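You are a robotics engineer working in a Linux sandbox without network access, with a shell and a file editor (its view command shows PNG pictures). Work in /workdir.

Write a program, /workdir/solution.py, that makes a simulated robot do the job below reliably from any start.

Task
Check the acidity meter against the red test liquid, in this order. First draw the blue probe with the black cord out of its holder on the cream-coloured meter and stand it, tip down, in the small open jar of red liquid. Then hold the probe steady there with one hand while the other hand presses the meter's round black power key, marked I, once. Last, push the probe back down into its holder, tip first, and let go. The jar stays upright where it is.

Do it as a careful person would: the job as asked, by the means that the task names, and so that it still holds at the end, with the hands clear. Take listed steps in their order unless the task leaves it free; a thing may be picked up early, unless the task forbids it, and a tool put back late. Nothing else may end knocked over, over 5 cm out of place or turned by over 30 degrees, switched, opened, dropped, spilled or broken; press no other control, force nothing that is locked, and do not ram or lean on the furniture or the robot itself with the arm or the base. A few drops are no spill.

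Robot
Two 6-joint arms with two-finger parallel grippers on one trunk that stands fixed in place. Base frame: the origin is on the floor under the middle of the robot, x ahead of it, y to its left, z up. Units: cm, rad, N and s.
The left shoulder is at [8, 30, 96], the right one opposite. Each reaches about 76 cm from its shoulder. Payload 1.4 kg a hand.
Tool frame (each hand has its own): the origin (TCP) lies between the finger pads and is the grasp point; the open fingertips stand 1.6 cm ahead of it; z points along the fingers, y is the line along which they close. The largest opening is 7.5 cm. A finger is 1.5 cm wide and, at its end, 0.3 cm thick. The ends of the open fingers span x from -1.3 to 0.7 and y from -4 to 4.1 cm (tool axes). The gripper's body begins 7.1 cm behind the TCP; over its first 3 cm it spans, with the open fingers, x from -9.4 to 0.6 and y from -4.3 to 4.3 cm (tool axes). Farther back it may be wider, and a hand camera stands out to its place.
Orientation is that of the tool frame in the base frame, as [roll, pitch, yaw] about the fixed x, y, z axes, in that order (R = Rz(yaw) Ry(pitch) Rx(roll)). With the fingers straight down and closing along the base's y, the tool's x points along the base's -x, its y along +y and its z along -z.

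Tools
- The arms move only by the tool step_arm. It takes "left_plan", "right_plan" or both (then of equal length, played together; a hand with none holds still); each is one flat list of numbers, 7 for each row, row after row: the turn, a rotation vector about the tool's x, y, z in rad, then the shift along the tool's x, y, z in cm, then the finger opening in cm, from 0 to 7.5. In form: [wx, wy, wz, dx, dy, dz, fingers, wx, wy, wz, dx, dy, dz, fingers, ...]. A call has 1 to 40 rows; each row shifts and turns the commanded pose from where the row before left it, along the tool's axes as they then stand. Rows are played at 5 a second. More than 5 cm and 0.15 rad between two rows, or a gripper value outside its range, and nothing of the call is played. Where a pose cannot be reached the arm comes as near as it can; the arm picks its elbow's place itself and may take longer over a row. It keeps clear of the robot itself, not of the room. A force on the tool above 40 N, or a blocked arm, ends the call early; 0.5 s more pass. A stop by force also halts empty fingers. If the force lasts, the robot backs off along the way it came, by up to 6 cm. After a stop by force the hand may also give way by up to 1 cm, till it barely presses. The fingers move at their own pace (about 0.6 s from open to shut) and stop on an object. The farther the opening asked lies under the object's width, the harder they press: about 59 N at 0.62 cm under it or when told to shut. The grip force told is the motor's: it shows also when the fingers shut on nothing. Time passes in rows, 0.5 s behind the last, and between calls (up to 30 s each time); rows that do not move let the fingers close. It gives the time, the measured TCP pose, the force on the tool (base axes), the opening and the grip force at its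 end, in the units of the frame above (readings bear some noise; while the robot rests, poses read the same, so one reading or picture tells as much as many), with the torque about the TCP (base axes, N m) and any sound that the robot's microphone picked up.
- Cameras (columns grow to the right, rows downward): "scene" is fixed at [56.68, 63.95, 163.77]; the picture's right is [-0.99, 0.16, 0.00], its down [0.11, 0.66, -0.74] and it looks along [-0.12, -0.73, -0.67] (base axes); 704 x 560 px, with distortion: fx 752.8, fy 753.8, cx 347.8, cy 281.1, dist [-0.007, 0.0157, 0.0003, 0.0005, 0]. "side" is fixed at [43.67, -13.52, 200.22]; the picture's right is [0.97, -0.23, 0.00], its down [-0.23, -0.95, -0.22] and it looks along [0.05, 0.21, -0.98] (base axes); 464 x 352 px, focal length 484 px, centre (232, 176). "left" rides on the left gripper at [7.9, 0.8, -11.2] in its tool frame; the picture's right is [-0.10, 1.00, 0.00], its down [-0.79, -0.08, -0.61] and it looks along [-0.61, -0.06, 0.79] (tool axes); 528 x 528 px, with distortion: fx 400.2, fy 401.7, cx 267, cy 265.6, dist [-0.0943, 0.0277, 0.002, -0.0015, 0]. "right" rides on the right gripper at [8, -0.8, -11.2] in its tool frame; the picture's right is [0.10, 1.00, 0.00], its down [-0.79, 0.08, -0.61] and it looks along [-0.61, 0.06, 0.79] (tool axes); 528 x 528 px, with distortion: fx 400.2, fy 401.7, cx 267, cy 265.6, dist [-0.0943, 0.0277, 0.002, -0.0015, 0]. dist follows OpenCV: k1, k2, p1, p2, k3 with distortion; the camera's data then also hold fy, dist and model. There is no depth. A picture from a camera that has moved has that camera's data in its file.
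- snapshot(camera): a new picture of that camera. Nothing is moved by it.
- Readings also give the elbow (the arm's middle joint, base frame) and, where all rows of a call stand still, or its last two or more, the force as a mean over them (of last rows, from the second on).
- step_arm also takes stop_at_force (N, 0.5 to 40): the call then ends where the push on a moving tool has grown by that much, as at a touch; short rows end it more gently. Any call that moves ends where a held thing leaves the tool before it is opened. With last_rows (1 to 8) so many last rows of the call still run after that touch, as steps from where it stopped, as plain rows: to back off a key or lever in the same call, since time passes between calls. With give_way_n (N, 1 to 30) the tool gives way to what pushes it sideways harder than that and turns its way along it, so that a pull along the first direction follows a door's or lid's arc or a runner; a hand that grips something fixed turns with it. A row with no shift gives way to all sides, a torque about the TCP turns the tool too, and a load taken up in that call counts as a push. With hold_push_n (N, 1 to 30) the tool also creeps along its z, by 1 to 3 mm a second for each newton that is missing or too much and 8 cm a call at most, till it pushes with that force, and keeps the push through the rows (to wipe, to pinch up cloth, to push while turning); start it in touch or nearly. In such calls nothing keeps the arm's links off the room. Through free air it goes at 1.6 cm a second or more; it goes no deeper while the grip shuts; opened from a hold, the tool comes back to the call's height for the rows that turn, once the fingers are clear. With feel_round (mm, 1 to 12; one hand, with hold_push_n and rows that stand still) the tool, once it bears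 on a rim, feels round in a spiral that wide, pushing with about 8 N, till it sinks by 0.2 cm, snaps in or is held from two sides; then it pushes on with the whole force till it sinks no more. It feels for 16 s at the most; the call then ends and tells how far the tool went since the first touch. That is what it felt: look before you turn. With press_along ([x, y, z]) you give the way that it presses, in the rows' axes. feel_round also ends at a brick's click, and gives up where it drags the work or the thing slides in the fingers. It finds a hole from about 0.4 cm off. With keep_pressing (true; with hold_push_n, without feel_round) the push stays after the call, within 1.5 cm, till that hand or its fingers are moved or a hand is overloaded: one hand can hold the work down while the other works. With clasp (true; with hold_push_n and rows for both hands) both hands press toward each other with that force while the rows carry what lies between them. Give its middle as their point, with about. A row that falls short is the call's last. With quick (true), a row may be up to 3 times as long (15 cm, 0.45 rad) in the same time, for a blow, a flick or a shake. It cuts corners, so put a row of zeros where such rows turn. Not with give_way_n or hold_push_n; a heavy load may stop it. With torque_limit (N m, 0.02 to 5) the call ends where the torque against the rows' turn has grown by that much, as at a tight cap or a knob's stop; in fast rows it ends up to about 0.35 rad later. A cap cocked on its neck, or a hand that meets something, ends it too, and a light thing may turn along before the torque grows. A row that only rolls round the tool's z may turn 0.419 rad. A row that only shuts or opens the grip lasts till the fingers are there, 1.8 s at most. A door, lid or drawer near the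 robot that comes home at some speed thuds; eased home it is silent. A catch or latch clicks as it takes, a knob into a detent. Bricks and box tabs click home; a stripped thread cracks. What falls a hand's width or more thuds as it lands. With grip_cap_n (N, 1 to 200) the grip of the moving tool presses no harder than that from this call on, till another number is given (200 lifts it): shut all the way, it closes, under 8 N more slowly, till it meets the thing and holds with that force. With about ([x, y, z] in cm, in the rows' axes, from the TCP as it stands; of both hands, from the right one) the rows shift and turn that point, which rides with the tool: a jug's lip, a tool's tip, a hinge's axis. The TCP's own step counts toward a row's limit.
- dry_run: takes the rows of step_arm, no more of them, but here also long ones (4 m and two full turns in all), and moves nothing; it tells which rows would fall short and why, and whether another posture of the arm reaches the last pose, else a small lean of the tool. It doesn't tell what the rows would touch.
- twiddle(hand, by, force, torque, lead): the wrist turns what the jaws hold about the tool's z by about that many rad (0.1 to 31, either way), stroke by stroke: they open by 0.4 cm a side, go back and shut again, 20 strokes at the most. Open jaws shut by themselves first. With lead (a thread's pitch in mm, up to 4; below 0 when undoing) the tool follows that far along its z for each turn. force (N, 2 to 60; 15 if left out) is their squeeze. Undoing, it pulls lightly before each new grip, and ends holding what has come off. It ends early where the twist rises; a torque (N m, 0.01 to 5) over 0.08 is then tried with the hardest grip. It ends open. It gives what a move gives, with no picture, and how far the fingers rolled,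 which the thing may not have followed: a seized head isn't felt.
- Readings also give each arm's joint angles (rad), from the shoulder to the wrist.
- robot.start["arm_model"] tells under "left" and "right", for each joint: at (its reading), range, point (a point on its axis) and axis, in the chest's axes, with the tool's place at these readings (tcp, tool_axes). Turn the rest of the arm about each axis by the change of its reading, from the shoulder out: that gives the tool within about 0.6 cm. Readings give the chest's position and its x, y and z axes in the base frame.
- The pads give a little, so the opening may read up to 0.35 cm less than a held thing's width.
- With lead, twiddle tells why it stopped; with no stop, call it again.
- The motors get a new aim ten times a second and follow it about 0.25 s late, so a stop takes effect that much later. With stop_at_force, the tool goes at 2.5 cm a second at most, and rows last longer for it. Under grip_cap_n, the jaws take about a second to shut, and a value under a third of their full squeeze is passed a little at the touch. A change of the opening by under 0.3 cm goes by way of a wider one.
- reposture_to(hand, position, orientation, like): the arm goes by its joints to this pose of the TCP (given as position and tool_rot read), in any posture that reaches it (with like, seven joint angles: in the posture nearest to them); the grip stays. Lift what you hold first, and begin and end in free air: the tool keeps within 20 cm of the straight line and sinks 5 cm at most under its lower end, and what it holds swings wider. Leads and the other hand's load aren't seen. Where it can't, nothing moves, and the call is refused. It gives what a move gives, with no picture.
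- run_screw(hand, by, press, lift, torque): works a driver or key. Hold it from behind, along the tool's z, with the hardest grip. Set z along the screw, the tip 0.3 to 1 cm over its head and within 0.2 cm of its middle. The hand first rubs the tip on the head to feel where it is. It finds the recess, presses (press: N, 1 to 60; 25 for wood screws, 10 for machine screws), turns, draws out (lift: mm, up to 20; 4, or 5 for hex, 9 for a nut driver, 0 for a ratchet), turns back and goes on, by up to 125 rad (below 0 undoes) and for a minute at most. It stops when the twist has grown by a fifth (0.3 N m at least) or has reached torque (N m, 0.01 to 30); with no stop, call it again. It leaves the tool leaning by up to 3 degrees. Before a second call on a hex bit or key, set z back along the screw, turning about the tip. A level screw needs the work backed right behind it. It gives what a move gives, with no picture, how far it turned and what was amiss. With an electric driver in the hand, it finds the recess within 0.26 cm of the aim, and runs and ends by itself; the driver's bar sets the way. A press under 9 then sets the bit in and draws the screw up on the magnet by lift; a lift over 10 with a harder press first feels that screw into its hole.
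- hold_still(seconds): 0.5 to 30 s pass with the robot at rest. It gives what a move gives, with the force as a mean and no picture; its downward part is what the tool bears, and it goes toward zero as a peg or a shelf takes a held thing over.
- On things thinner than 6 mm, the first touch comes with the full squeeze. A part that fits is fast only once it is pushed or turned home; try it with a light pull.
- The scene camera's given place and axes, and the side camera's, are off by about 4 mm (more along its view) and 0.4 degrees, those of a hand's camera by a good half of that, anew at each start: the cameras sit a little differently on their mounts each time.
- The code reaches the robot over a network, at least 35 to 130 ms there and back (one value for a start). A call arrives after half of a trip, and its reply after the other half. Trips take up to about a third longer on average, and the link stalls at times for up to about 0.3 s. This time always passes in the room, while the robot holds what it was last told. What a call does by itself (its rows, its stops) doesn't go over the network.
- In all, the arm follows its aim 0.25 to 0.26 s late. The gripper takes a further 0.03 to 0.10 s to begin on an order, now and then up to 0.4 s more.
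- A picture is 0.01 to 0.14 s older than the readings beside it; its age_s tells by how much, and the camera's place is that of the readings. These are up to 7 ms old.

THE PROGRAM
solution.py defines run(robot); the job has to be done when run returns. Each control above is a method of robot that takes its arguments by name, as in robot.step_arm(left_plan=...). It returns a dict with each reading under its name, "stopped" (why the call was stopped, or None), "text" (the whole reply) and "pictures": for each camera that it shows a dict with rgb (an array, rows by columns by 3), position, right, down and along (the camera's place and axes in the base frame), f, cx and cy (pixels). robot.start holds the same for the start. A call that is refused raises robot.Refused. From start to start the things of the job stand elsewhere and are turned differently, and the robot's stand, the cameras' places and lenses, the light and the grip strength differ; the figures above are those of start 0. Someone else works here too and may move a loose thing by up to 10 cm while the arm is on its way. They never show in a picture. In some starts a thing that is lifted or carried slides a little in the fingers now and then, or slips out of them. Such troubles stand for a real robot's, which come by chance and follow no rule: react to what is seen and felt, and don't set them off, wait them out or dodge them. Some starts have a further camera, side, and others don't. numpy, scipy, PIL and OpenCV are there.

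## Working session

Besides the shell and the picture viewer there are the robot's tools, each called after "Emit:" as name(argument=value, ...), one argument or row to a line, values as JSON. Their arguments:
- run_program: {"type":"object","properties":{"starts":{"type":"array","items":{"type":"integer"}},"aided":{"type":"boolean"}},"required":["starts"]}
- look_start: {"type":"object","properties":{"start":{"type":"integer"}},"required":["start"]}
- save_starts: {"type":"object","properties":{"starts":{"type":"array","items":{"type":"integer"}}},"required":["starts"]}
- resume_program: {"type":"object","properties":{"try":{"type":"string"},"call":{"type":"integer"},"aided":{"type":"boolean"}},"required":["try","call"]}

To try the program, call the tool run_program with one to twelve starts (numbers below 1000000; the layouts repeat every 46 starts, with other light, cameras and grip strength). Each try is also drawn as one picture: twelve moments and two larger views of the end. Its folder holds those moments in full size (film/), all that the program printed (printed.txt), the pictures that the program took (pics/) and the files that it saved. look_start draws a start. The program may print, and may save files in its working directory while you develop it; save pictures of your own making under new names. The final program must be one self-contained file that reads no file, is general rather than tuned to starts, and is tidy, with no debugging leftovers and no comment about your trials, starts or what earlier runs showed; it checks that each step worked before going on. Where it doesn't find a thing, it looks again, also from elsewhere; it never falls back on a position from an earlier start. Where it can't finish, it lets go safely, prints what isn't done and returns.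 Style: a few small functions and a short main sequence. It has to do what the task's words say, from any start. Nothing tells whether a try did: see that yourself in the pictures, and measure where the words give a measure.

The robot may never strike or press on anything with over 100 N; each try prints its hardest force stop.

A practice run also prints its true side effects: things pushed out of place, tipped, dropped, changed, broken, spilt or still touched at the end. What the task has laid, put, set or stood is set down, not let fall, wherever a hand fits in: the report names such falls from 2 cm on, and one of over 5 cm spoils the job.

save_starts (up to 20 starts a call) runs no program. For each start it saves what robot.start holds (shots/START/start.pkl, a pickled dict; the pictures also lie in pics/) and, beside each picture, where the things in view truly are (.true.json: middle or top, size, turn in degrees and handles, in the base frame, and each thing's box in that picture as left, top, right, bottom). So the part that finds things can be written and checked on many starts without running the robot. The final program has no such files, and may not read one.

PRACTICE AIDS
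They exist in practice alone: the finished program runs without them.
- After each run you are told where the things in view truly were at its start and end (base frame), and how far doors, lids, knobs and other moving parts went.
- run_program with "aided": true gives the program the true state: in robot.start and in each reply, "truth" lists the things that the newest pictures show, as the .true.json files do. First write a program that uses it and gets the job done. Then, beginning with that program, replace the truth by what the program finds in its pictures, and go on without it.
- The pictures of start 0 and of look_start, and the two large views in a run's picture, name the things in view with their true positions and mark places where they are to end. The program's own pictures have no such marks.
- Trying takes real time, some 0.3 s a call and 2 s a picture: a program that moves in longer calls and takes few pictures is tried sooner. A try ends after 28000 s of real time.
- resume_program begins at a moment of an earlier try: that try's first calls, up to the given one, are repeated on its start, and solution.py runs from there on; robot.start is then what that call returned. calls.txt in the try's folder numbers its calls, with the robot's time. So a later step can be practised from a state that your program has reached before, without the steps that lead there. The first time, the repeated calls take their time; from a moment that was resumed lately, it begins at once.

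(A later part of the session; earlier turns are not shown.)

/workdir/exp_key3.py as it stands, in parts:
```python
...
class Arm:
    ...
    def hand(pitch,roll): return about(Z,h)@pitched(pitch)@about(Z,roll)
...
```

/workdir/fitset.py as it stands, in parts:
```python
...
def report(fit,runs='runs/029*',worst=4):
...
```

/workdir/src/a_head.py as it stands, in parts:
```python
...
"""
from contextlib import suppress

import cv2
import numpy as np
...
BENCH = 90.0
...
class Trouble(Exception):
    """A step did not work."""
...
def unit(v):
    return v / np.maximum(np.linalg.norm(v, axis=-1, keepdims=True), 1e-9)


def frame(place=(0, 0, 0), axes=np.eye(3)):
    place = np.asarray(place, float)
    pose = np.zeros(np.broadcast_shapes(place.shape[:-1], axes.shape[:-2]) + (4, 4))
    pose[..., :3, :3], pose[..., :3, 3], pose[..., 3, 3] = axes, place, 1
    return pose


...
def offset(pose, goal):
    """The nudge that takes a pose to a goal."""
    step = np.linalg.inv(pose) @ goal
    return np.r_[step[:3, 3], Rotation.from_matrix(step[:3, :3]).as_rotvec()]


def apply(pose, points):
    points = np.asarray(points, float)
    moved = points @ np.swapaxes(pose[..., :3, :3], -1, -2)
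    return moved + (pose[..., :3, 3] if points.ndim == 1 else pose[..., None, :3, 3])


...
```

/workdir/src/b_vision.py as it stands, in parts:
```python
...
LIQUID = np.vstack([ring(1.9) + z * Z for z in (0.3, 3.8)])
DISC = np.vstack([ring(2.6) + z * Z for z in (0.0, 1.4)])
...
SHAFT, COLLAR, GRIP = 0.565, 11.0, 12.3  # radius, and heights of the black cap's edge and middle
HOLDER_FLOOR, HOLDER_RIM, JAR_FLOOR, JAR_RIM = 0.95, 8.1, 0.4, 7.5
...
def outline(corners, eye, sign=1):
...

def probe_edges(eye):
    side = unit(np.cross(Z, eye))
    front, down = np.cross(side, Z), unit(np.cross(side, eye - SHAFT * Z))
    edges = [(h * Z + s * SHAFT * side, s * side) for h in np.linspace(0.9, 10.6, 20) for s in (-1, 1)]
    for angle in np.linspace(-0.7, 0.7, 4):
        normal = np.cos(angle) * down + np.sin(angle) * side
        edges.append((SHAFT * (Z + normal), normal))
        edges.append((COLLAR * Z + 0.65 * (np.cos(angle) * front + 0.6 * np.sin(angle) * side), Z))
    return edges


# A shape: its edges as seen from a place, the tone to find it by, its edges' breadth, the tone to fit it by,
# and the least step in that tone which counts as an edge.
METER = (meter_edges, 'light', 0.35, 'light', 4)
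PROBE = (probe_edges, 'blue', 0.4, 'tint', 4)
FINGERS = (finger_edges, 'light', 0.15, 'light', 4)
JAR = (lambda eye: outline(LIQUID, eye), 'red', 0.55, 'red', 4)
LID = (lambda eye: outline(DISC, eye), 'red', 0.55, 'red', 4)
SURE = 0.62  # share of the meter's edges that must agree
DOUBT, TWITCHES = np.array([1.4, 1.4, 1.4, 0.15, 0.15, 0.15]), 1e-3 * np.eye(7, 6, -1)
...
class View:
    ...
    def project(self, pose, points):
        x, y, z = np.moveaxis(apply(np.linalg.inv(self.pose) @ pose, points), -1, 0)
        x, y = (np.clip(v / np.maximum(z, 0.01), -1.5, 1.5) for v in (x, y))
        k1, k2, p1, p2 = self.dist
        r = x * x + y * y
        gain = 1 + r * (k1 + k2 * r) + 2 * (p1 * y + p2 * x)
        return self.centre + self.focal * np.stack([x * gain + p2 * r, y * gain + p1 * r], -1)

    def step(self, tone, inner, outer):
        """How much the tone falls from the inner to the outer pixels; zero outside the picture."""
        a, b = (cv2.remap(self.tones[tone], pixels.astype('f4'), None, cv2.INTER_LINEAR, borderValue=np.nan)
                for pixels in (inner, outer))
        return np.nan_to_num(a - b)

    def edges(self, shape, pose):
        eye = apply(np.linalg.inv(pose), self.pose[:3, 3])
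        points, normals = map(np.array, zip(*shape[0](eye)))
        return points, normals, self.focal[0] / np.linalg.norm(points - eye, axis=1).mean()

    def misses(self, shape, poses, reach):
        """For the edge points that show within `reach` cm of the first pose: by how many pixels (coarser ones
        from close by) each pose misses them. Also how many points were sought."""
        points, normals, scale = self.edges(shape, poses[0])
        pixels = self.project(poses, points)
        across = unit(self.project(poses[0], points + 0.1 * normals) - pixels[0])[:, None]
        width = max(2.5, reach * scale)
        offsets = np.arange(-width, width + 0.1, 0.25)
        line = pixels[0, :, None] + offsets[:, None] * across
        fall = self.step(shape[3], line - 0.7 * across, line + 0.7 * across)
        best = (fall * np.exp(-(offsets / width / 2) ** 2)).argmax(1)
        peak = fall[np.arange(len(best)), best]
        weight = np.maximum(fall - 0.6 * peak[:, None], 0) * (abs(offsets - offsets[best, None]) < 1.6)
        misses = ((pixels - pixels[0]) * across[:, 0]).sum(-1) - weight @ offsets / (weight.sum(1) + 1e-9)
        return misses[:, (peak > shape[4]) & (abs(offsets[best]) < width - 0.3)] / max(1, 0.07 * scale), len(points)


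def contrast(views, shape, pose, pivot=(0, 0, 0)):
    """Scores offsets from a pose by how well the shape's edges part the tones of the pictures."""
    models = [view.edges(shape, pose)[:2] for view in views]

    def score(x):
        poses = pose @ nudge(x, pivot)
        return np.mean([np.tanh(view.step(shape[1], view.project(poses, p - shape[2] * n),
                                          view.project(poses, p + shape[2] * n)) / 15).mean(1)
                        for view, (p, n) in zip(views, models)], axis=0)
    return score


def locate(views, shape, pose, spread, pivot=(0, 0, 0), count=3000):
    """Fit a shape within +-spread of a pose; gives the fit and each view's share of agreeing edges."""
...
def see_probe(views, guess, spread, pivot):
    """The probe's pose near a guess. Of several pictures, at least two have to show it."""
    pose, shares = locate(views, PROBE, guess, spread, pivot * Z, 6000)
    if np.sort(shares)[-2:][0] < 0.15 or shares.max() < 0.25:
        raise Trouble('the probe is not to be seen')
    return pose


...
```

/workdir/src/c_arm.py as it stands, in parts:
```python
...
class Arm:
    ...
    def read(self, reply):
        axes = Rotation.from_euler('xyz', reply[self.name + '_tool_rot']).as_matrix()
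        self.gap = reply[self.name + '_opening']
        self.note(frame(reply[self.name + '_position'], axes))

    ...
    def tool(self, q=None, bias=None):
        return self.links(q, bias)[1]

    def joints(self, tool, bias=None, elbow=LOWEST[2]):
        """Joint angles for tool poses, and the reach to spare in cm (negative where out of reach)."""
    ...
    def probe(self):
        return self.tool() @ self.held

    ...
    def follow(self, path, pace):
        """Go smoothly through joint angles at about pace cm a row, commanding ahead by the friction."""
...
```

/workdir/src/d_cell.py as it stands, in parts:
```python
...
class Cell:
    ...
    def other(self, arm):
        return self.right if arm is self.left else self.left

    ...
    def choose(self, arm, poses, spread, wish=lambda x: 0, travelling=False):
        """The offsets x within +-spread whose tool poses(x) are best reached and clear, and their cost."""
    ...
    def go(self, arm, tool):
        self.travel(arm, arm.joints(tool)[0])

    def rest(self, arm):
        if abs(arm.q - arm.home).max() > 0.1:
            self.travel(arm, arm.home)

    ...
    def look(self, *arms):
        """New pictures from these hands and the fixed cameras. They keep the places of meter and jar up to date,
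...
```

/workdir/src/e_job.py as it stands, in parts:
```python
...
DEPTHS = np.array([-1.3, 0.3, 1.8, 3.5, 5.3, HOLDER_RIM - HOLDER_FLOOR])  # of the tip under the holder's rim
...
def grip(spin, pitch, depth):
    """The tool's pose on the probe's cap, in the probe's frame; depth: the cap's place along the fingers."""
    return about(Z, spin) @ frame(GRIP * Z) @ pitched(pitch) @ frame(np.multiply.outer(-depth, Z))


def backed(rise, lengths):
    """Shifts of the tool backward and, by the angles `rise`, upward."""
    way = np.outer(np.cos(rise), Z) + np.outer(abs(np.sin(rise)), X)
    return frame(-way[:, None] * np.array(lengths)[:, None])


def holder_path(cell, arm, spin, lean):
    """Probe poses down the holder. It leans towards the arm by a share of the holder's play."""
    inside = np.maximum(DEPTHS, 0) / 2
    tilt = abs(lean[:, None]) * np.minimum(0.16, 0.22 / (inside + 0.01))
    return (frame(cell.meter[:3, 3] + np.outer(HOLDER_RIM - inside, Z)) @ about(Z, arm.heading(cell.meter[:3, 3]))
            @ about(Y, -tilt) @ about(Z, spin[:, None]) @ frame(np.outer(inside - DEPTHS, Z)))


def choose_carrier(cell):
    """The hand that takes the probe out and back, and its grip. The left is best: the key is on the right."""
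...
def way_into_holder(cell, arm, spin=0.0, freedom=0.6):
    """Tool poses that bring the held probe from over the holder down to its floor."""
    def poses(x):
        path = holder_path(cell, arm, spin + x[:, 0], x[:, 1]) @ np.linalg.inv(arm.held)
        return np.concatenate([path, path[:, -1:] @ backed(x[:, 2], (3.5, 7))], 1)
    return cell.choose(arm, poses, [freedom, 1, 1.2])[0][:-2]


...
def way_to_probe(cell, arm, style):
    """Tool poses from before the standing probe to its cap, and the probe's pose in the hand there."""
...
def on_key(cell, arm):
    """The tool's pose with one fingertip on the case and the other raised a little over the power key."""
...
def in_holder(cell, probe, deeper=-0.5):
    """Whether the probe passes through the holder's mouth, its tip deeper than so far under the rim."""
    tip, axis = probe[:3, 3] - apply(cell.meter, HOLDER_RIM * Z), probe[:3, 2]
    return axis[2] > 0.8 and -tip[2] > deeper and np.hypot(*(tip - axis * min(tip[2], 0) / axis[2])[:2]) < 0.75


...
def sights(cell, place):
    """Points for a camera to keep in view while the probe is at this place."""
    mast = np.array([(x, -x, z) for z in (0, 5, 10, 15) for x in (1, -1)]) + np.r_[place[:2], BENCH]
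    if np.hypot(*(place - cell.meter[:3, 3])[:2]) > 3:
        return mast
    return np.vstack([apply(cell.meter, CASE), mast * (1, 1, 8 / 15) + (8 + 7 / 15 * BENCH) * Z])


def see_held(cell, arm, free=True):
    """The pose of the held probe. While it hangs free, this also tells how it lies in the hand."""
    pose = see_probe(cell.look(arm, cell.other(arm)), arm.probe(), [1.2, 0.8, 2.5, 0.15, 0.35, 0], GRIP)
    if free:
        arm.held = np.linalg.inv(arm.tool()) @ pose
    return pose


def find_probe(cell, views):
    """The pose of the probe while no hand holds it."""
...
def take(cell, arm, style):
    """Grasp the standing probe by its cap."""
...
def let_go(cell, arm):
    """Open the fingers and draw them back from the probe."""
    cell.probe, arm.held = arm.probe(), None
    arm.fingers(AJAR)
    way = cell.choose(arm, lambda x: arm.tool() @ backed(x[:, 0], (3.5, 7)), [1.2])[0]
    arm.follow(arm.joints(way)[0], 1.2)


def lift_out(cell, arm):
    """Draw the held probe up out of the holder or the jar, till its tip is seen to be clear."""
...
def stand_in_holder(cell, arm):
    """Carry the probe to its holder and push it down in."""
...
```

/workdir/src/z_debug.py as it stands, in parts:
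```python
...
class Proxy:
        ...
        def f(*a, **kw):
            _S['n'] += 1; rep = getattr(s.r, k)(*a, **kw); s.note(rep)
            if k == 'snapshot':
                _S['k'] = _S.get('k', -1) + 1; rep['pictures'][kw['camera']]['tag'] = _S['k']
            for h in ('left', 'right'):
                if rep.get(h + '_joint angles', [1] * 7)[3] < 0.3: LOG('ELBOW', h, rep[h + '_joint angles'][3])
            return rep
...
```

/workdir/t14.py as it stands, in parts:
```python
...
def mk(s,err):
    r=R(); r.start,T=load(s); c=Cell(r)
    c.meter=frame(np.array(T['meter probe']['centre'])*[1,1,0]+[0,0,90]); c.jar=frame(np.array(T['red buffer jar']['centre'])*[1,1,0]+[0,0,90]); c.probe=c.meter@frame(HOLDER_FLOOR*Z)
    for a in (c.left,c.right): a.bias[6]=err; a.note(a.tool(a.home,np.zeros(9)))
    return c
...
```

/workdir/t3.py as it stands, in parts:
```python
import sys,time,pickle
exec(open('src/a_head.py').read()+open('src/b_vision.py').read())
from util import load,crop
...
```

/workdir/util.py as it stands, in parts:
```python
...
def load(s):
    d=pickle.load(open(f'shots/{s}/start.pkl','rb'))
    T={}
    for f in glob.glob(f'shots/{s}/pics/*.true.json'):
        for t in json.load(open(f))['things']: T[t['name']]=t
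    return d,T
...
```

```bash
cd /workdir && cat src/z_debug.py make.py lg.sh fitset.py t14.py mock.py
```

```text
# ================================================================ practice logging
import pickle, time, traceback, functools
NOSIDE = 1
np.set_printoptions(precision=2, suppress=True, linewidth=200)
_log = open('log.txt', 'w'); _S = dict(depth=0, truth={}, O=None, cell=None, t=0, n=0, fits=[])
def LOG(*a): print(f"{_S['n']:3d} {_S['t']:5.0f}", '  ' * _S['depth'], *a, file=_log, flush=True)
class Proxy:
    def __init__(s, r):
        s.r = r; s.start = dict(r.start); s.note(r.start)
        if round(100 * r.start['left_position'][0]) % NOSIDE == 0: s.start['pictures'] = {k: v for k, v in r.start['pictures'].items() if k != 'side'}; print('no side')
    def note(s, rep):
        _S['t'] = rep.get('time_s', _S['t'])
        for t in rep.get('truth') or []:
            _S['truth'][t['name']] = t
            if _S['O'] is None and t['name'] == 'meter probe': _S['O'] = np.array(t['centre']) * (1, 1, 0) + (0, 0, 90)
        for l in rep.get('text', '').split('\n'):
            if any(w in l.lower() for w in ('sound', 'click', 'thud', 'beep', 'reach', 'stop', 'left the', 'slip', 'clear of')): LOG('TEXT', l[:300])
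    def __getattr__(s, k):
        if k == 'Refused': return s.r.Refused
        def f(*a, **kw):
            _S['n'] += 1; rep = getattr(s.r, k)(*a, **kw); s.note(rep)
            if k == 'snapshot':
                _S['k'] = _S.get('k', -1) + 1; rep['pictures'][kw['camera']]['tag'] = _S['k']
            for h in ('left', 'right'):
                if rep.get(h + '_joint angles', [1] * 7)[3] < 0.3: LOG('ELBOW', h, rep[h + '_joint angles'][3])
            return rep
        return f
def _rel(p): return p - _S['m0'] if 'm0' in _S else p
def _true(n):
    t = _S['truth'].get(n)
    return '' if t is None or _S['O'] is None else f"TRUE {np.array(t['centre']) - _S['O']} tilt {t.get('tilt')}"
def _wrap(owner, name, after=None, show=True):
    f = owner[name] if isinstance(owner, dict) else getattr(owner, name)
    @functools.wraps(f)
    def g(*a, **kw):
        if show: LOG(name, *[x.name for x in a if isinstance(x, Arm)])
        _S['depth'] += show
        try: r = f(*a, **kw)
        except Exception as e:
            if not getattr(e, 'told', 0):
                if not isinstance(e, Trouble): LOG('CRASH', traceback.format_exc()); print('CRASH', repr(e)[:100])
                LOG('TROUBLE', name, e, _S.get('jshare') if name == 'find_jar' else ''); e.told = 1
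            raise
        finally: _S['depth'] -= show
        if after: after(r, *a, **kw)
        return r
    owner.__setitem__(name, g) if isinstance(owner, dict) else setattr(owner, name, g)
def _located(r, views, shape, *a, **kw):
    if shape is PROBE and len(views) > 1: LOG('probe', _rel(apply(r[0], 7.5 * Z)), 'tip', _rel(r[0][:3, 3]), 'tilt', round(np.degrees(np.arccos(min(1, r[0][2, 2]))), 1), r[1], _true('meter probe'))
    if shape is FINGERS: LOG('fingers', r[1])
    _S['share'] = r[1]
    if shape is JAR: _S['jshare'] = r[1]
def _yp(t): return np.degrees(Rotation.from_matrix(t[:3, :3]).as_euler('ZYZ')).round() - (0, 90, 0)
def _cal(r, arm, cam, marks):
    LOG('calib', arm.name, _S['share'], 'before', _S['pre'], np.degrees(arm.bias[:6]).round(1), arm.bias[6:])
_c0 = Arm.calibrate
def _c1(arm, cam, marks):
    _S['pre'] = apply(arm.tool() @ arm.mount @ np.linalg.inv(cam), marks.mean(0)) - marks.mean(0); _c0(arm, cam, marks)
Arm.calibrate = _c1
def _state(arm): return (_rel(arm.tool()[:3, 3] if arm.held is None else apply(arm.tool(), arm.held[:3, 3])), _yp(arm.tool()), 'lag', np.degrees(arm.aim - arm.q).round(1), 'gap', arm.gap)
def _played(r, arm, path, *a, **kw): LOG('  follow', arm.name[0], *_state(arm), 'err', (arm.tool() - arm.tool(path[-1]))[:3, 3])
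def _steered(r, arm, joints, *a, **kw): LOG('   steer', arm.name[0], joints, *_state(arm))
def _fm(r, c, views, reach):
    if views and (reach > 1 or not r): LOG('meter?', reach, r, _S['share'])
    d = c.meter[:3, 3] - _S.setdefault('m0', c.meter[:3, 3].copy())
    if np.linalg.norm(d - _S.get('md', 0)) > 0.08: LOG('METER', d, round(float(np.degrees(np.arctan2(c.meter[1, 0], c.meter[0, 0]))), 1)); _S['md'] = d
_G = globals()
_v0 = View.__init__
def _v1(v, picture, doubt): _v0(v, picture, doubt); v.tag = picture.get('tag')
View.__init__ = _v1
_sp0 = see_probe
def see_probe(views, guess, spread, pivot):
    _S['fits'].append(dict(n=_S['n'], views=[{k: x for k, x in vars(v).items() if k != 'tones'} for v in views], guess=guess, spread=spread, pivot=pivot, truth=_S['truth'].get('meter probe'), O=_S['O'], m0=_S.get('m0'), meter=_S['cell'].meter, jar=_S['cell'].jar))
    pickle.dump(_S['fits'], open('fits.pkl', 'wb'))
    return _sp0(views, guess, spread, pivot)
for _n in ('survey choose_carrier take let_go lift_out stand_in_jar stand_in_holder settle_in_jar change_hands press_key put_back line_up press hover pick_up clear_hands fetch measure').split():
    if _n in _G: _wrap(_G, _n)
_wrap(_G, 'see_held', lambda r, c, arm, *a: LOG('held', (np.linalg.inv(r) @ arm.tool())[:3, 3], 'pitch', round(np.degrees(np.arcsin(-(np.linalg.inv(r) @ arm.tool())[2, 2]))), 'gap', arm.gap), False)
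_wrap(_G, 'strokes', lambda r, *a: LOG('ink', round(r, 1), 'key', round(100 * _S['truth'].get('meter power key', {}).get('now', 0))), False)
_wrap(_G, 'locate', _located, False)
_wrap(_G, 'find_jar', lambda r, *a: LOG('jar', None if r is None else _rel(r[:3, 3])[:2], _S.get('jshare'), _true('red buffer jar')), False)
_wrap(Cell, '__init__', lambda r, c, *a: _S.update(cell=c), False)
_wrap(Cell, 'choose', lambda r, c, arm, *a, **k: LOG('  choose', arm.name[0], r[1], 'cost', round(r[2], 1), 'gap', c.clearance(arm, arm.joints(r[0])[0], False).min().round(1), 'spare', arm.joints(r[0])[1].min().round(1)), False)
_wrap(Cell, 'watch'); _wrap(Arm, 'calibrate', _cal, False); _wrap(Arm, 'follow', _played, False); _wrap(Arm, 'steer', _steered, False); _wrap(Cell, 'follow_meter', _fm, False)
_wrap(Arm, 'fingers', lambda r, arm, o: LOG('  gap', arm.name[0], arm.gap), False)
_wrap(_G, 'clear_hands', lambda r, *a: print('cleared', _S['n'], end=' '), False)
_run = run
def run(robot):
    try: _run(Proxy(robot))
    except Exception as e:
        LOG(traceback.format_exc()); print('EXC', repr(e)[:200])
import sys
parts=['a_head','b_vision','c_arm','d_cell','e_job']+(['z_debug'] if 'dbg' in sys.argv else [])
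open('solution.py','w').write(''.join(open(f'src/{p}.py').read() for p in parts).rstrip()+'\n')
#!/bin/bash
# brief log: lg.sh run [pattern-to-drop]
sed '/Traceback/,$d' runs/$1/log.txt | grep -vE "${2:-choose |calib|fingers|watch|  gap |jar \[}" | sed 's/  */ /g; s/\[ /[/g; s/ \]/]/g; s/ lag \[[^]]*\]//; s/ gap [0-9.]*$//; s/ gap [0-9.]* err/ e/' | cut -c1-150
import sys,glob,json,pickle
exec(''.join(open(f'src/{p}.py').read() for p in['a_head','b_vision']))
np.set_printoptions(precision=2,suppress=True,linewidth=200)
def pic(f):
    d=json.load(open(f[:-4]+'.json')); d['rgb']=cv2.imread(f)[...,::-1].copy(); return d
def cases(run):
    fs=[f for f in sorted(glob.glob(run+'/pics/*.png')) if '/000_' not in f]
    for f in pickle.load(open(run+'/fits.pkl','rb')):
        if f['truth'] is None: continue
        vs=[]
        for d in f['views']:
            v=View(pic(fs[d['tag']]),0); v.pose=d['pose']; v.doubt=d['doubt']; v.file=fs[d['tag']]; vs.append(v)
        m0=f.setdefault('first',None)
        f['true']=np.array(f['truth']['centre'])-f['O']+f['m0']; f['vs']=vs; f['run']=run
        c=f['true']-f['m0']; near=np.linalg.norm(apply(f['guess'],7.5*Z)-f['true'])<4.5
        held=f['pivot']>10
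        f['kind']='absent' if not near else ('held ' if held else 'stand ')+('free' if c[2]>15 else 'holder' if np.hypot(*c[:2])<3 else 'jar')
        yield f
def report(fit,runs='runs/029*',worst=4):
    from multiprocessing import Pool
    global _one
    def _one(run):
        out=[]
        for f in cases(run):
            p,sh=fit(f); out.append((f['kind'],run[5:8]+'_'+run.split('start')[1],f['n'],apply(p,7.5*Z)-f['true'],np.degrees(np.arccos(min(1,p[2,2])))-f['truth'].get('tilt',0),sh))
        return out
    with Pool(2) as p: R=sum(p.map(_one,sorted(sum((glob.glob(r) for r in runs.split()),[]))),[])
    for k in sorted({r[0] for r in R}):
        rs=[r for r in R if r[0]==k]
        if k=='absent': print(k,len(rs),'max share',np.sort([r[5].max() for r in rs])[-4:],'sum',np.sort([r[5].sum() for r in rs])[-4:]); continue
        e=np.array([r[3] for r in rs]); xy=np.hypot(e[:,0],e[:,1]); t=abs(np.array([r[4] for r in rs]))
        print(k.ljust(12),len(rs),'xy',np.percentile(xy,[50,90,100]),'z',np.percentile(abs(e[:,2]),[50,90,100]),'tilt',np.percentile(t,[50,90,100]).round(1),'min max-share %.2f'%min(r[5].max() for r in rs))
        for r in sorted(rs,key=lambda r:-np.linalg.norm(r[3]))[:worst]:
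            if np.linalg.norm(r[3])>0.55: print('      ',r[1],r[2],r[3],round(r[4]),r[5])
    return R
if __name__=='__main__':
    report(lambda f:locate(f['vs'],PROBE,f['guess'],f['spread'],f['pivot']*Z,6000))
import sys
exec(''.join(open(f'src/{p}.py').read() for p in['a_head','b_vision','c_arm','d_cell','e_job']))
from util import load
np.set_printoptions(precision=2,suppress=True,linewidth=200)
class R: pass
def mk(s,err):
    r=R(); r.start,T=load(s); c=Cell(r)
    c.meter=frame(np.array(T['meter probe']['centre'])*[1,1,0]+[0,0,90]); c.jar=frame(np.array(T['red buffer jar']['centre'])*[1,1,0]+[0,0,90]); c.probe=c.meter@frame(HOLDER_FLOOR*Z)
    for a in (c.left,c.right): a.bias[6]=err; a.note(a.tool(a.home,np.zeros(9)))
    return c
if __name__=='__main__':
    seen={}
    for s in range(46):
        T=load(s)[1]; seen.setdefault(tuple(T['meter probe']['centre'][:2]),[]).append(s)
    for k,v in sorted(seen.items()):
        c=mk(v[0],0); o=[]
        for a in (c.left,c.right):
            o.append(np.linalg.norm(np.r_[np.hypot(*(c.meter[:2,3]-a.base[:2]))-2,7.25]))
        try: p=on_key(c,c.right); sp=c.right.joints(p)[1]; pit=np.degrees(np.arcsin(-p[2,2]))
        except Trouble: sp=pit=np.nan
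        print(k,len(v),'cap dist',np.round(o,1),'key spare %.1f pitch %.0f'%(sp,pit))
import sys,time,os
from util import load
src=''.join(open(f'src/{p}.py').read() for p in['a_head','b_vision','c_arm','d_cell','e_job'])
dbg=open('src/z_debug.py').read()
os.makedirs('mock',exist_ok=True)
def one(s,jar=None):
    G={};exec(src,G);np=G['np'];frame=G['frame'];Rot=G['Rotation'];Z=G['Z']
    d,T=load(s);O=np.array(T['meter probe']['centre'])*[1,1,0]+[0,0,90];J=np.array(T['red buffer jar']['centre'])*[1,1,0]+[0,0,90]
    if jar is not None: J=J+jar
    class R:
        start=d
        class Refused(Exception): pass
        def hold_still(s,seconds): return s.rep()
        def __init__(s): s.p={h:frame(d[h+'_position'],Rot.from_euler('xyz',d[h+'_tool_rot']).as_matrix()) for h in('left','right')};s.o={h:7.5 for h in s.p};s.t=0;s.n=0
        def rep(s):
            r=dict(stopped=None,text='',time_s=s.t,pictures=d['pictures'])
            for h,p in s.p.items(): r.update({h+'_position':p[:3,3],h+'_tool_rot':Rot.from_matrix(p[:3,:3]).as_euler('xyz'),h+'_opening':max(s.o[h],1.45),h+'_contact_force':0})
            return r
        def step_arm(s,**kw):
            for h in s.p:
                for r in np.reshape(kw.get(h+'_plan',[]),(-1,7)):
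                    assert np.linalg.norm(r[:3])<.15 and np.linalg.norm(r[3:6])<5,r
                    s.p[h]=s.p[h]@frame(r[3:6],Rot.from_rotvec(r[:3]).as_matrix());s.o[h]=r[6];s.t+=.2
            s.t+=.5;return s.rep()
        def snapshot(s,camera): s.n+=1;return s.rep()
    G['FRICTION']=G['FRICTION']*1e-6
    class V: doubt=0
    def hv(c,arm): arm.sightings=[1];c.robot.snapshot(camera=arm.name);return V()
    def fv(c): c.robot.snapshot(camera='scene');c.robot.snapshot(camera='side');return [V(),V()]
    G['Cell'].hand_view=G['Cell'].glance=hv;G['Cell'].follow_meter=lambda *a:0;I=iter([0]+[5]*99);G['strokes']=lambda *a:next(I);G['Cell'].fixed_views=fv
    G['find_meter']=lambda v:frame(O);G['find_jar']=lambda *a:frame(J)
    def loc(views,shape,guess,spread,*a):
        if spread[3]<.2 and spread[2]<1 and np.hypot(*(G['_S']['cell'].probe[:2,3]-O[:2]))>3: return guess,np.zeros(len(views))
        if spread[3]>.4:
            w=O+[2,2,0]-J;w/=np.linalg.norm(w);guess=frame(J+[0,0,3.9])@G['turn'](np.cross(Z,w)*.35)@frame(-3.7*Z)
        return guess,np.ones(len(views))
    G['locate']=loc
    exec(dbg.replace("'log.txt'",f"'mock/{s}.txt'"),G)
    r=R();t=time.time();G['run'](r)
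    L=open(f'mock/{s}.txt').read().split('\n');ch=[l for l in L if ' choose ' in l and 'cost' in l]
    print(s,O[:2],J[:2].round(1),'swap' if any('change_hands' in l for l in L) else '    ','t',round(r.t),'pics',r.n,'cpu',round(time.time()-t),'gap',min([float(l.split('gap')[1].split()[0]) for l in ch]+[9]),'cost',max([float(l.split('cost')[1].split()[0]) for l in ch]+[0]),[l.split('TROUBLE')[1] for l in L if 'TROUBLE' in l and 'see_probe' not in l][:4],flush=True)
if __name__=='__main__':
    for s in sys.argv[1:]: one(int(s))
```

```bash
cd /workdir && cp -r src bak/src6 && export OMP_NUM_THREADS=1 OPENBLAS_NUM_THREADS=1 && python - <<'EOF'
import re
def sub(f,a,b,n=1):
    s=open(f).read(); assert s.count(a)>=1,(f,a); assert n!=1 or s.count(a)==1,(f,a,s.count(a)); open(f,'w').write(s.replace(a,b))
V='src/b_vision.py'
sub(V,'''def probe_edges(eye):
    side = unit(np.cross(Z, eye))
    front, down = np.cross(side, Z), unit(np.cross(side, eye - SHAFT * Z))
    edges = [(h * Z + s * SHAFT * side, s * side) for h in np.linspace(0.9, 10.6, 20) for s in (-1, 1)]
    for angle in np.linspace(-0.7, 0.7, 4):
        normal = np.cos(angle) * down + np.sin(angle) * side
        edges.append((SHAFT * (Z + normal), normal))
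        edges.append((COLLAR * Z + 0.65 * (np.cos(angle) * front + 0.6 * np.sin(angle) * side), Z))
    return edges


# A shape: its edges as seen from a place, the tone to find it by, its edges' breadth, the tone to fit it by,
# and the least step in that tone which counts as an edge.
METER = (meter_edges, 'light', 0.35, 'light', 4)
PROBE = (probe_edges, 'blue', 0.4, 'tint', 4)
FINGERS = (finger_edges, 'light', 0.15, 'light', 4)
JAR = (lambda eye: outline(LIQUID, eye), 'red', 0.55, 'red', 4)
LID = (lambda eye: outline(DISC, eye), 'red', 0.55, 'red', 4)
''','''def probe_edges(eye):
    """The shaft's sides, the cap's lower edge and, last, the round tip."""
    side, angles = unit(np.cross(Z, eye)), np.linspace(-0.7, 0.7, 4)
    front, down = np.cross(side, Z), unit(np.cross(side, eye - SHAFT * Z))
    edges = [(h * Z + s * SHAFT * side, s * side) for h in np.linspace(0.9, 10.6, 20) for s in (-1, 1)]
    edges += [(COLLAR * Z + 0.65 * (np.cos(a) * front + 0.6 * np.sin(a) * side), Z) for a in angles]
    return edges + [(SHAFT * (Z + normal), normal) for normal in (np.cos(a) * down + np.sin(a) * side for a in angles)]


# A shape is first sought by the contrast in a tone across a breadth, at its edges up to the `last` one (the probe's
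# tip turns red when wet). It is then fitted to steps of at least a given size in a fine tone.
Shape = namedtuple('Shape', 'edges tone breadth last fine_tone least')
METER = Shape(meter_edges, 'light', 0.35, None, 'light', 4)
PROBE = Shape(probe_edges, 'blue', 0.4, -4, 'tint', 8)
FINGERS = Shape(finger_edges, 'light', 0.15, None, 'light', 4)
JAR = Shape(lambda eye: outline(LIQUID, eye), 'red', 0.55, None, 'red', 4)
LID = Shape(lambda eye: outline(DISC, eye), 'red', 0.55, None, 'red', 4)
''')
sub('src/a_head.py','from contextlib','from collections import namedtuple\nfrom contextlib')
sub(V,'''    def edges(self, shape, pose):
        eye = apply(np.linalg.inv(pose), self.pose[:3, 3])
        points, normals = map(np.array, zip(*shape[0](eye)))''','''    def edges(self, shape, pose, last=None):
        eye = apply(np.linalg.inv(pose), self.pose[:3, 3])
        points, normals = map(np.array, zip(*shape.edges(eye)[:last]))''')
sub(V,'self.step(shape[3],','self.step(shape.fine_tone,')
sub(V,'''        return misses[:, (peak > shape[4]) & (abs(offsets[best]) < width - 0.3)] / max(1, 0.07 * scale), len(points)''',
'''        found = (peak > shape.least) & (abs(offsets[best]) < width - 0.3)
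        return misses[:, found] / max(1, 0.07 * scale), len(points)''')
sub(V,'view.edges(shape, pose)[:2] for','view.edges(shape, pose, shape.last)[:2] for')
sub(V,'''view.step(shape[1], view.project(poses, p - shape[2] * n),
                                          view.project(poses, p + shape[2] * n))''','''view.step(shape.tone, view.project(poses, p - shape.breadth * n),
                                          view.project(poses, p + shape.breadth * n))''')
sub(V,'''    """The probe's pose near a guess. Of several pictures, at least two have to show it."""
    pose, shares = locate(views, PROBE, guess, spread, pivot * Z, 6000)
    if np.sort(shares)[-2:][0] < 0.15 or shares.max() < 0.25:
        raise Trouble('the probe is not to be seen')
    return pose
''','''    """The probe's pose near a guess, from those pictures that show it."""
    pose, shares = locate(views, PROBE, guess, spread, pivot * Z, 6000)
    if shares.max() < 0.25:
        raise Trouble('the probe is not to be seen')
    if shares.min() < 0.2:
        pose, _ = locate(list(compress(views, shares >= 0.2)), PROBE, guess, spread, pivot * Z, 6000)
    return pose
''')
sub('src/a_head.py','from contextlib import suppress\n','from contextlib import suppress\nfrom itertools import compress\n')
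EOF
cat > t20.py <<'EOF'
exec(open('fitset.py').read().split("if __name__")[0])
def fit(f):
    p,sh=locate(f['vs'],PROBE,f['guess'],f['spread'],f['pivot']*Z,6000)
    if sh.max()>=.25 and sh.min()<.2: p,_=locate(list(compress(f['vs'],sh>=.2)),PROBE,f['guess'],f['spread'],f['pivot']*Z,6000)
    return p,sh
report(fit)
EOF
time python t20.py
```

```text
absent 17 max share [0.   0.   0.02 0.12] sum [0.   0.   0.02 0.12]
held free    70 xy [0.14 0.32 0.58] z [0.06 0.24 0.72] tilt [0.5 0.9 1.5] min max-share 0.77
       029_145 107 [-0.21  0.23  0.72] 0 [0.48 0.94 0.19]
       029_167 45 [0.3  0.48 0.26] 0 [0.46 0.98 0.85]
       029_167 55 [0.27 0.51 0.17] 0 [0.46 0.94 0.9 ]
       029_167 104 [0.27 0.44 0.25] 0 [0.48 0.98 0.81]
held holder  18 xy [0.1  0.26 0.31] z [0.05 0.09 0.23] tilt [0.4 0.8 1.2] min max-share 0.35
held jar     11 xy [0.28 0.39 0.49] z [0.12 0.31 0.33] tilt [0.6 0.9 1.1] min max-share 0.52
stand holder 24 xy [0.11 0.2  0.61] z [0.05 0.13 0.15] tilt [0.4 0.9 1.2] min max-share 0.35
       029_145 33 [-0.49  0.36 -0.13] 0 [0.35 0.35 0.15]
stand jar    17 xy [0.29 0.62 0.72] z [0.12 0.48 0.51] tilt [ 0.5 12.5 28.7] min max-share 0.42
       029_103 204 [-0.47 -0.54 -0.42] 29 [0.9]
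       029_103 205 [-0.46 -0.53 -0.41] 28 [0.81]
       029_145 82 [-0.55  0.14  0.51] 0 [0.54 0.65 0.06]
       029_145 91 [-0.53  0.2   0.49] 0 [0.52 0.69 0.  ]
real	0m15.077s
user	0m23.676s
sys	0m1.320s
```

```bash
cd /workdir && cat util.py; ls shots | wc -l; ls *.py | tr '\n' ' '
```

```text
import json,pickle,glob,numpy as np,cv2
def load(s):
    d=pickle.load(open(f'shots/{s}/start.pkl','rb'))
    T={}
    for f in glob.glob(f'shots/{s}/pics/*.true.json'):
        for t in json.load(open(f))['things']: T[t['name']]=t
    return d,T
def proj(c,P):
    P=np.atleast_2d(np.array(P,float))-np.array(c['position'])
    z=P@np.array(c['along']);x=P@np.array(c['right'])/z;y=P@np.array(c['down'])/z
    k1,k2,p1,p2,k3=c.get('dist',[0]*5)
    r=x*x+y*y;g=1+k1*r+k2*r*r+k3*r**3
    xd=x*g+2*p1*x*y+p2*(r+2*x*x);yd=y*g+p1*(r+2*y*y)+2*p2*x*y
    return np.c_[c['cx']+c['f']*xd,c['cy']+c.get('fy',c['f'])*yd]
def crop(c,P,r,sc):
    u,v=proj(c,P)[0]
    M=np.array([[sc,0,sc*(r-u)],[0,sc,sc*(r-v)]])
    return cv2.warpAffine(np.ascontiguousarray(c['rgb'][...,::-1]),M,(int(2*r*sc),int(2*r*sc)),flags=cv2.INTER_CUBIC)
60
ba.py base.py cal.py cal2.py cal3.py calcv.py calfit.py calfit2.py calfit3.py calfit4.py calset.py exp.py exp_elbow.py exp_key.py exp_key2.py exp_key3.py exp_key4_tail.py exp_key5_tail.py exp_key6_tail.py exp_key7_tail.py fitset.py fitshow.py jarerr.py kin.py make.py meas.py mock.py mont.py shape.py sol_dbg.py solution.py t1.py t10.py t11.py t12.py t13.py t14.py t15.py t16.py t2.py t20.py t3.py t4.py t5.py t6.py t7.py t8.py t9.py tab.py tips.py util.py vis.py 
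```

```bash
cd /workdir && cat > ed.py <<'EOF'
def sub(f,a,b,n=1):
    f={'a':'src/a_head.py','b':'src/b_vision.py','c':'src/c_arm.py','d':'src/d_cell.py','e':'src/e_job.py','z':'src/z_debug.py'}[f]
    s=open(f).read(); assert s.count(a)==n,(f,a,s.count(a)); open(f,'w').write(s.replace(a,b))
EOF
python - <<'EOF'
from ed import sub
# ---- cell
sub('d','np.maximum(0.4 - gaps.min(-1), -0.4 * spare)','np.maximum(0.4 - gaps.min(-1), -0.2 * spare)')
sub('d','''    def watch(self, arm''','''    def withdraw(self):
        """Take both hands from wherever they began to their places of rest."""
        for arm in (self.left, self.right):
            if abs(arm.q - arm.home).max() > 0.1:
                rise = max(0, BENCH + 12 - arm.reading[2, 3])
                arm.follow([arm.joints(frame((-0.3 * rise, 0, rise)) @ arm.reading)[0], arm.home], 4)

    def watch(self, arm''')
sub('d','''        for arm, swing in ((self.left, 0), (self.right, 0.8), (self.left, 0.8), (self.right, 1.2), (self.left, 1.2)):
            if swing:
                arm.follow([arm.home - np.eye(6)[0] * swing * arm.side], 4)
            views = self.look(arm) if swing else self.look()
            if swing:
                arm.follow([arm.home], 4)
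            try:
                return find(views)
            except Trouble as trouble:
                failure = trouble
        raise failure
''','''        with suppress(Trouble):
            return find(self.look())
        self.withdraw()
        views = self.look()
        for swing, arm in product((0.8, 1.2), (self.right, self.left)):
            with suppress(Trouble):
                return find(views)
            known = arm.sightings[:]
            arm.follow([arm.home - np.eye(6)[0] * swing * arm.side], 4)
            views, arm.sightings = self.look(arm), known  # from so far off, a sighting holds for that place alone
            arm.follow([arm.home], 4)
        return find(views)
''')
sub('a','import compress','import compress, product')
sub('e','''    for arm in (cell.left, cell.right):
        rise = max(0, BENCH + 12 - arm.reading[2, 3])
        arm.follow([arm.joints(frame((-0.3 * rise, 0, rise)) @ arm.reading)[0], arm.home], 4)
    cell.meter''','''    cell.meter''')
sub('e','''cell.meter @ frame(-22 * X), 32))
''','''cell.meter @ frame(-22 * X), 32))
    cell.withdraw()
''')
sub('b','shares.sum() > 0.7 or','shares.sum() > 0.6 or')
# ---- planning
sub('e','''            path = holder_path(cell, arm, x[:, 0], x[:, 1]) @ grip(0, 0.2 + x[:, 2], 0.3 + x[:, 3])[:, None]
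            return np.concatenate([path, path[:, -1:] @ backed(x[:, 4], (3.5, 7))], 1)
        with suppress(Trouble):
            _, x, cost = cell.choose(arm, poses, [0.6, 1, 0.45, 0.6, 1.2])
''','''            hold = grip(0, 0.2 + x[:, 2], 0.3 + x[:, 3])[:, None]
            path, home = (holder_path(cell, arm, x[:, 0], lean) @ hold for lean in (x[:, 1], 0 * x[:, 1]))
            return np.concatenate([path, home[:, -1:] @ backed(x[:, 4], (0, 3.5, 7))], 1)
        with suppress(Trouble):
            _, x, cost = cell.choose(arm, poses, [0.6, 1, 0.45, 1.0, 1.2], lambda x: 10 * x[:, 3] ** 2)
''')
sub('e','[0.6, 0.3, 0.25], lambda x: 300','[0.6, 0.3, 0.4], lambda x: 150')
# ---- flow
sub('e','/ axis[2])[:2]) < 0.75','/ axis[2])[:2]) < 1.1')
sub('e','''    """The pose of the held probe. While it hangs free, this also tells how it lies in the hand."""
    pose = see_probe(cell.look(arm, cell.other(arm)), arm.probe(), [1.2, 0.8, 2.5, 0.15, 0.35, 0], GRIP)
    if free:
        arm.held = np.linalg.inv(arm.tool()) @ pose
    return pose
''','''    """The pose of the held probe. This tells how it lies in the hand or, unless it hangs free, how far it has slid."""
    pose = see_probe(cell.look(arm, cell.other(arm)), arm.probe(), [1.2, 0.8, 2.5, 0.15, 0.35, 0], GRIP)
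    arm.held = np.linalg.inv(arm.tool()) @ pose if free else arm.held @ frame(offset(arm.probe(), pose)[2] * Z)
    return pose
''')
sub('e','in_holder(cell, see_held(cell, arm), 0.8)','in_holder(cell, see_held(cell, arm, False), 0.8)')
sub('e','in_holder(cell, see_held(cell, arm), DEPTHS[-1] - 0.4):\n            return\n','in_holder(cell, see_held(cell, arm, False), DEPTHS[-1] - 0.4):\n            return let_go(cell, arm)\n')
sub('e','"""Carry the probe to its holder and push it down in."""','"""Carry the probe to its holder, push it down in and let go."""')
sub('e','''    helper, tip, off, tilt = cell.other(arm), None, np.inf, 0
''','''    if arm.probe()[2, 3] < BENCH + HOLDER_RIM + 0.5:
        lift_out(cell, arm)
    helper, off, tilt = cell.other(arm), np.inf, 0
''')
sub('e','''    cell.watch(cell.other(cell.carrier), sights(cell, cell.probe[:3, 3]), 0.4 * cell.carrier.side)
    take(cell, cell.carrier, cell.style)
    lift_out(cell, cell.carrier)
''','''    helper = cell.other(cell.carrier)
    cell.watch(helper, sights(cell, cell.probe[:3, 3]), 0.4 * cell.carrier.side)
    cell.probe = find_probe(cell, cell.look(helper))
    take(cell, cell.carrier, cell.style)
    lift_out(cell, cell.carrier)
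''')
EOF
sed -n '/^def put_back/,/^def attempt/p' src/e_job.py
```

```text
def put_back(cell):
    """Push the probe back into its holder."""
    if cell.left.held is not None:
        cell.watch(cell.right, sights(cell, cell.jar[:3, 3]))
        if cell.carrier is cell.right:
            change_hands(cell, cell.left, cell.right, cell.style)
        lift_out(cell, cell.carrier)
    elif not in_holder(cell, cell.probe, DEPTHS[-1] - 0.5):
        fetch(cell)
    if cell.probe is None:
        stand_in_holder(cell, cell.carrier)
    clear_hands(cell)
    if not in_holder(cell, cell.probe, DEPTHS[-1] - 0.5):
        raise Trouble('the probe has not stayed in its holder')


def clear_hands(cell):
    """Let go of the probe where it stands safely, draw both arms back and see where the probe is."""
    for arm in (cell.left, cell.right):
        if arm.held is not None:
            arm.fingers(0)
            for stand in (stand_in_jar, stand_in_holder):
                if arm.gap > 0.7 and not (in_jar(cell, arm.probe(), 0) or in_holder(cell, arm.probe(), 0.5)):
                    with suppress(Trouble):
                        stand(cell, arm)
            if arm.gap > 0.7 and arm.probe()[2, 3] > BENCH + 1.4:
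                arm.level(arm.held[:3, 3], BENCH + JAR_FLOOR)
            let_go(cell, arm)
    for arm in (cell.carrier or cell.left, cell.left, cell.right):
        cell.rest(arm)
    if cell.jar is not None:
        cell.probe = cell.seek(lambda views: find_probe(cell, views))


def attempt(cell, step, what):
```

```bash
cd /workdir && python - <<'EOF'
from ed import sub
sub('e','            return let_go(cell, arm)\n','            return\n')
sub('e','"""Carry the probe to its holder, push it down in and let go."""','"""Carry the probe to its holder and push it down in."""')
sub('e','''        stand_in_holder(cell, cell.carrier)
    clear_hands''','''        stand_in_holder(cell, cell.carrier)
        let_go(cell, cell.carrier)
    clear_hands''')
EOF
ls runs | tr '\n' ' '; ls runs/010*; grep -il "left the\|slip" runs/*/log.txt runs/*/printed.txt runs/*/calls.txt 2>/dev/null | head; tail -5 runs/010*/printed.txt | cut -c1-300
```

```text
004_start0 005_start0 006_start0 006_start3 006_start31 006_start4 007_start12 008_start12 009_start0 009_start4 010_start0 010_start4 011_start0 011_start4 012_start0 013_start0 014_start0 015_start0 016_start0 017_start0 018_start0 019_start0 020_start0 021_start0 021_start1 021_start10 021_start12 021_start17 021_start2 021_start3 021_start41 021_start5 021_start6 021_start8 021_start9 022_start1 022_start10 022_start41 022_start5 022_start6 023_start10 024_start1 024_start10 024_start41 024_start5 025_start1 025_start10 025_start41 025_start5 026_start10 026_start12 026_start14 026_start17 026_start28 026_start3 026_start4 026_start9 027_start103 027_start105 027_start107 027_start108 027_start110 027_start111 027_start112 027_start113 027_start114 027_start115 027_start116 027_start99 028_start114 028_start115 028_start3 028_start99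 029_start103 029_start114 029_start143 029_start145 029_start163 029_start164 029_start165 029_start167 029_start168 029_start170 runs/010_start0:
calls.txt
film
film.png
log.txt
pics
printed.txt
solution.py

runs/010_start4:
calls.txt
film
film.png
log.txt
pics
printed.txt
solution.pytail: option used in invalid context -- 5
```

```bash
cd /workdir && for r in runs/010*; do echo $r; tail -n 6 $r/printed.txt | cut -c1-300; grep -E "TEXT|TROUBLE" $r/log.txt | cut -c1-200 | head -8; done; cat runs/0*/log.txt | grep TEXT | sed 's/^.*TEXT//' | sed 's/[-0-9.]\+/N/g' | cut -c1-110 | sort | uniq -c | sort -rn | head -20
```

```text
runs/010_start0
 66   147    TEXT heard: click
runs/010_start4
EXC Trouble('the probe has not come out of its holder')
 36    91    TROUBLE the probe has not come out of its holder
    127  heard: click
      2  stops so far: N
      1  stopped in row N (left hand): the arm was blocked; the commanded pose is now the measured one
      1  right hand out of reach, approached as far as the arm can: row N (row N: the arm is stretched; short by N cm 
      1  left hand out of reach, approached as far as the arm can: row N (row N: joint N, N at its end (N is at the sh
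      1  heard: click, click
```

```bash
cd /workdir && export OMP_NUM_THREADS=1 OPENBLAS_NUM_THREADS=1 && cat > t21.py <<'EOF'
exec(open('t14.py').read().split("if __name__")[0])
from multiprocessing import Pool
seen={}
for s in range(46):
    T=load(s)[1]; seen.setdefault(tuple(T['meter probe']['centre'][:2]),[]).append(s)
def one(a):
    k,v=a; out=[]
    for err in (0.5,0,-0.8,-1.6):
        c=mk(v[0],err)
        try:
            arm,st=choose_carrier(c); w,h=way_to_probe(c,arm,st); o='%s p%.0f d%.1f s%.1f'%(arm.name[0],np.degrees(st[0]),st[1],arm.joints(w)[1].min())
            arm.held=h; o+=' in%.1f'%arm.joints(way_into_holder(c,arm))[1].min(); arm.held=None
        except Trouble as e: o='NO'
        try: p=on_key(c,c.right); o+=' k%.1f'%c.right.joints(p)[1]
        except Trouble: o+=' kNO'
        out.append(o)
    return k,len(v),out
with Pool(2) as p:
    for r in p.map(one,[a for a in sorted(seen.items()) if a[0][0]>70]): print(r[0],r[1],' | '.join(r[2]))
EOF
time python t21.py
```

```text
(73.5, -7.4) 11 r p6 d0.3 s4.3 in1.5 k5.5 | r p6 d0.3 s4.0 in1.5 k5.2 | r p4 d0.3 s3.7 in1.5 k4.3 | r p3 d0.4 s3.2 in1.5 k3.6
(73.5, -2.4) 3 l p-3 d0.2 s2.3 in1.0 k4.0 | l p-3 d0.2 s1.8 in1.0 k3.8 | l p-3 d0.2 s1.2 in1.0 k2.9 | l p-5 d0.5 s1.0 in0.8 k2.5
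(73.5, 2.6) 1 l p3 d0.3 s3.2 in1.4 k2.2 | l p4 d0.3 s2.7 in1.5 k1.8 | l p1 d0.4 s2.5 in1.5 k1.7 | l p0 d0.3 s1.9 in1.4 k1.5
(78.5, -2.4) 4 r p-9 d0.7 s0.9 in0.7 k0.8 | r p-9 d0.9 s0.7 in0.6 k0.4 | r p-10 d1.1 s0.3 in0.7 k-0.3 | r p-12 d1.3 s-0.2 in0.1 kNO
real	0m9.894s
user	0m18.356s
sys	0m0.410s
```

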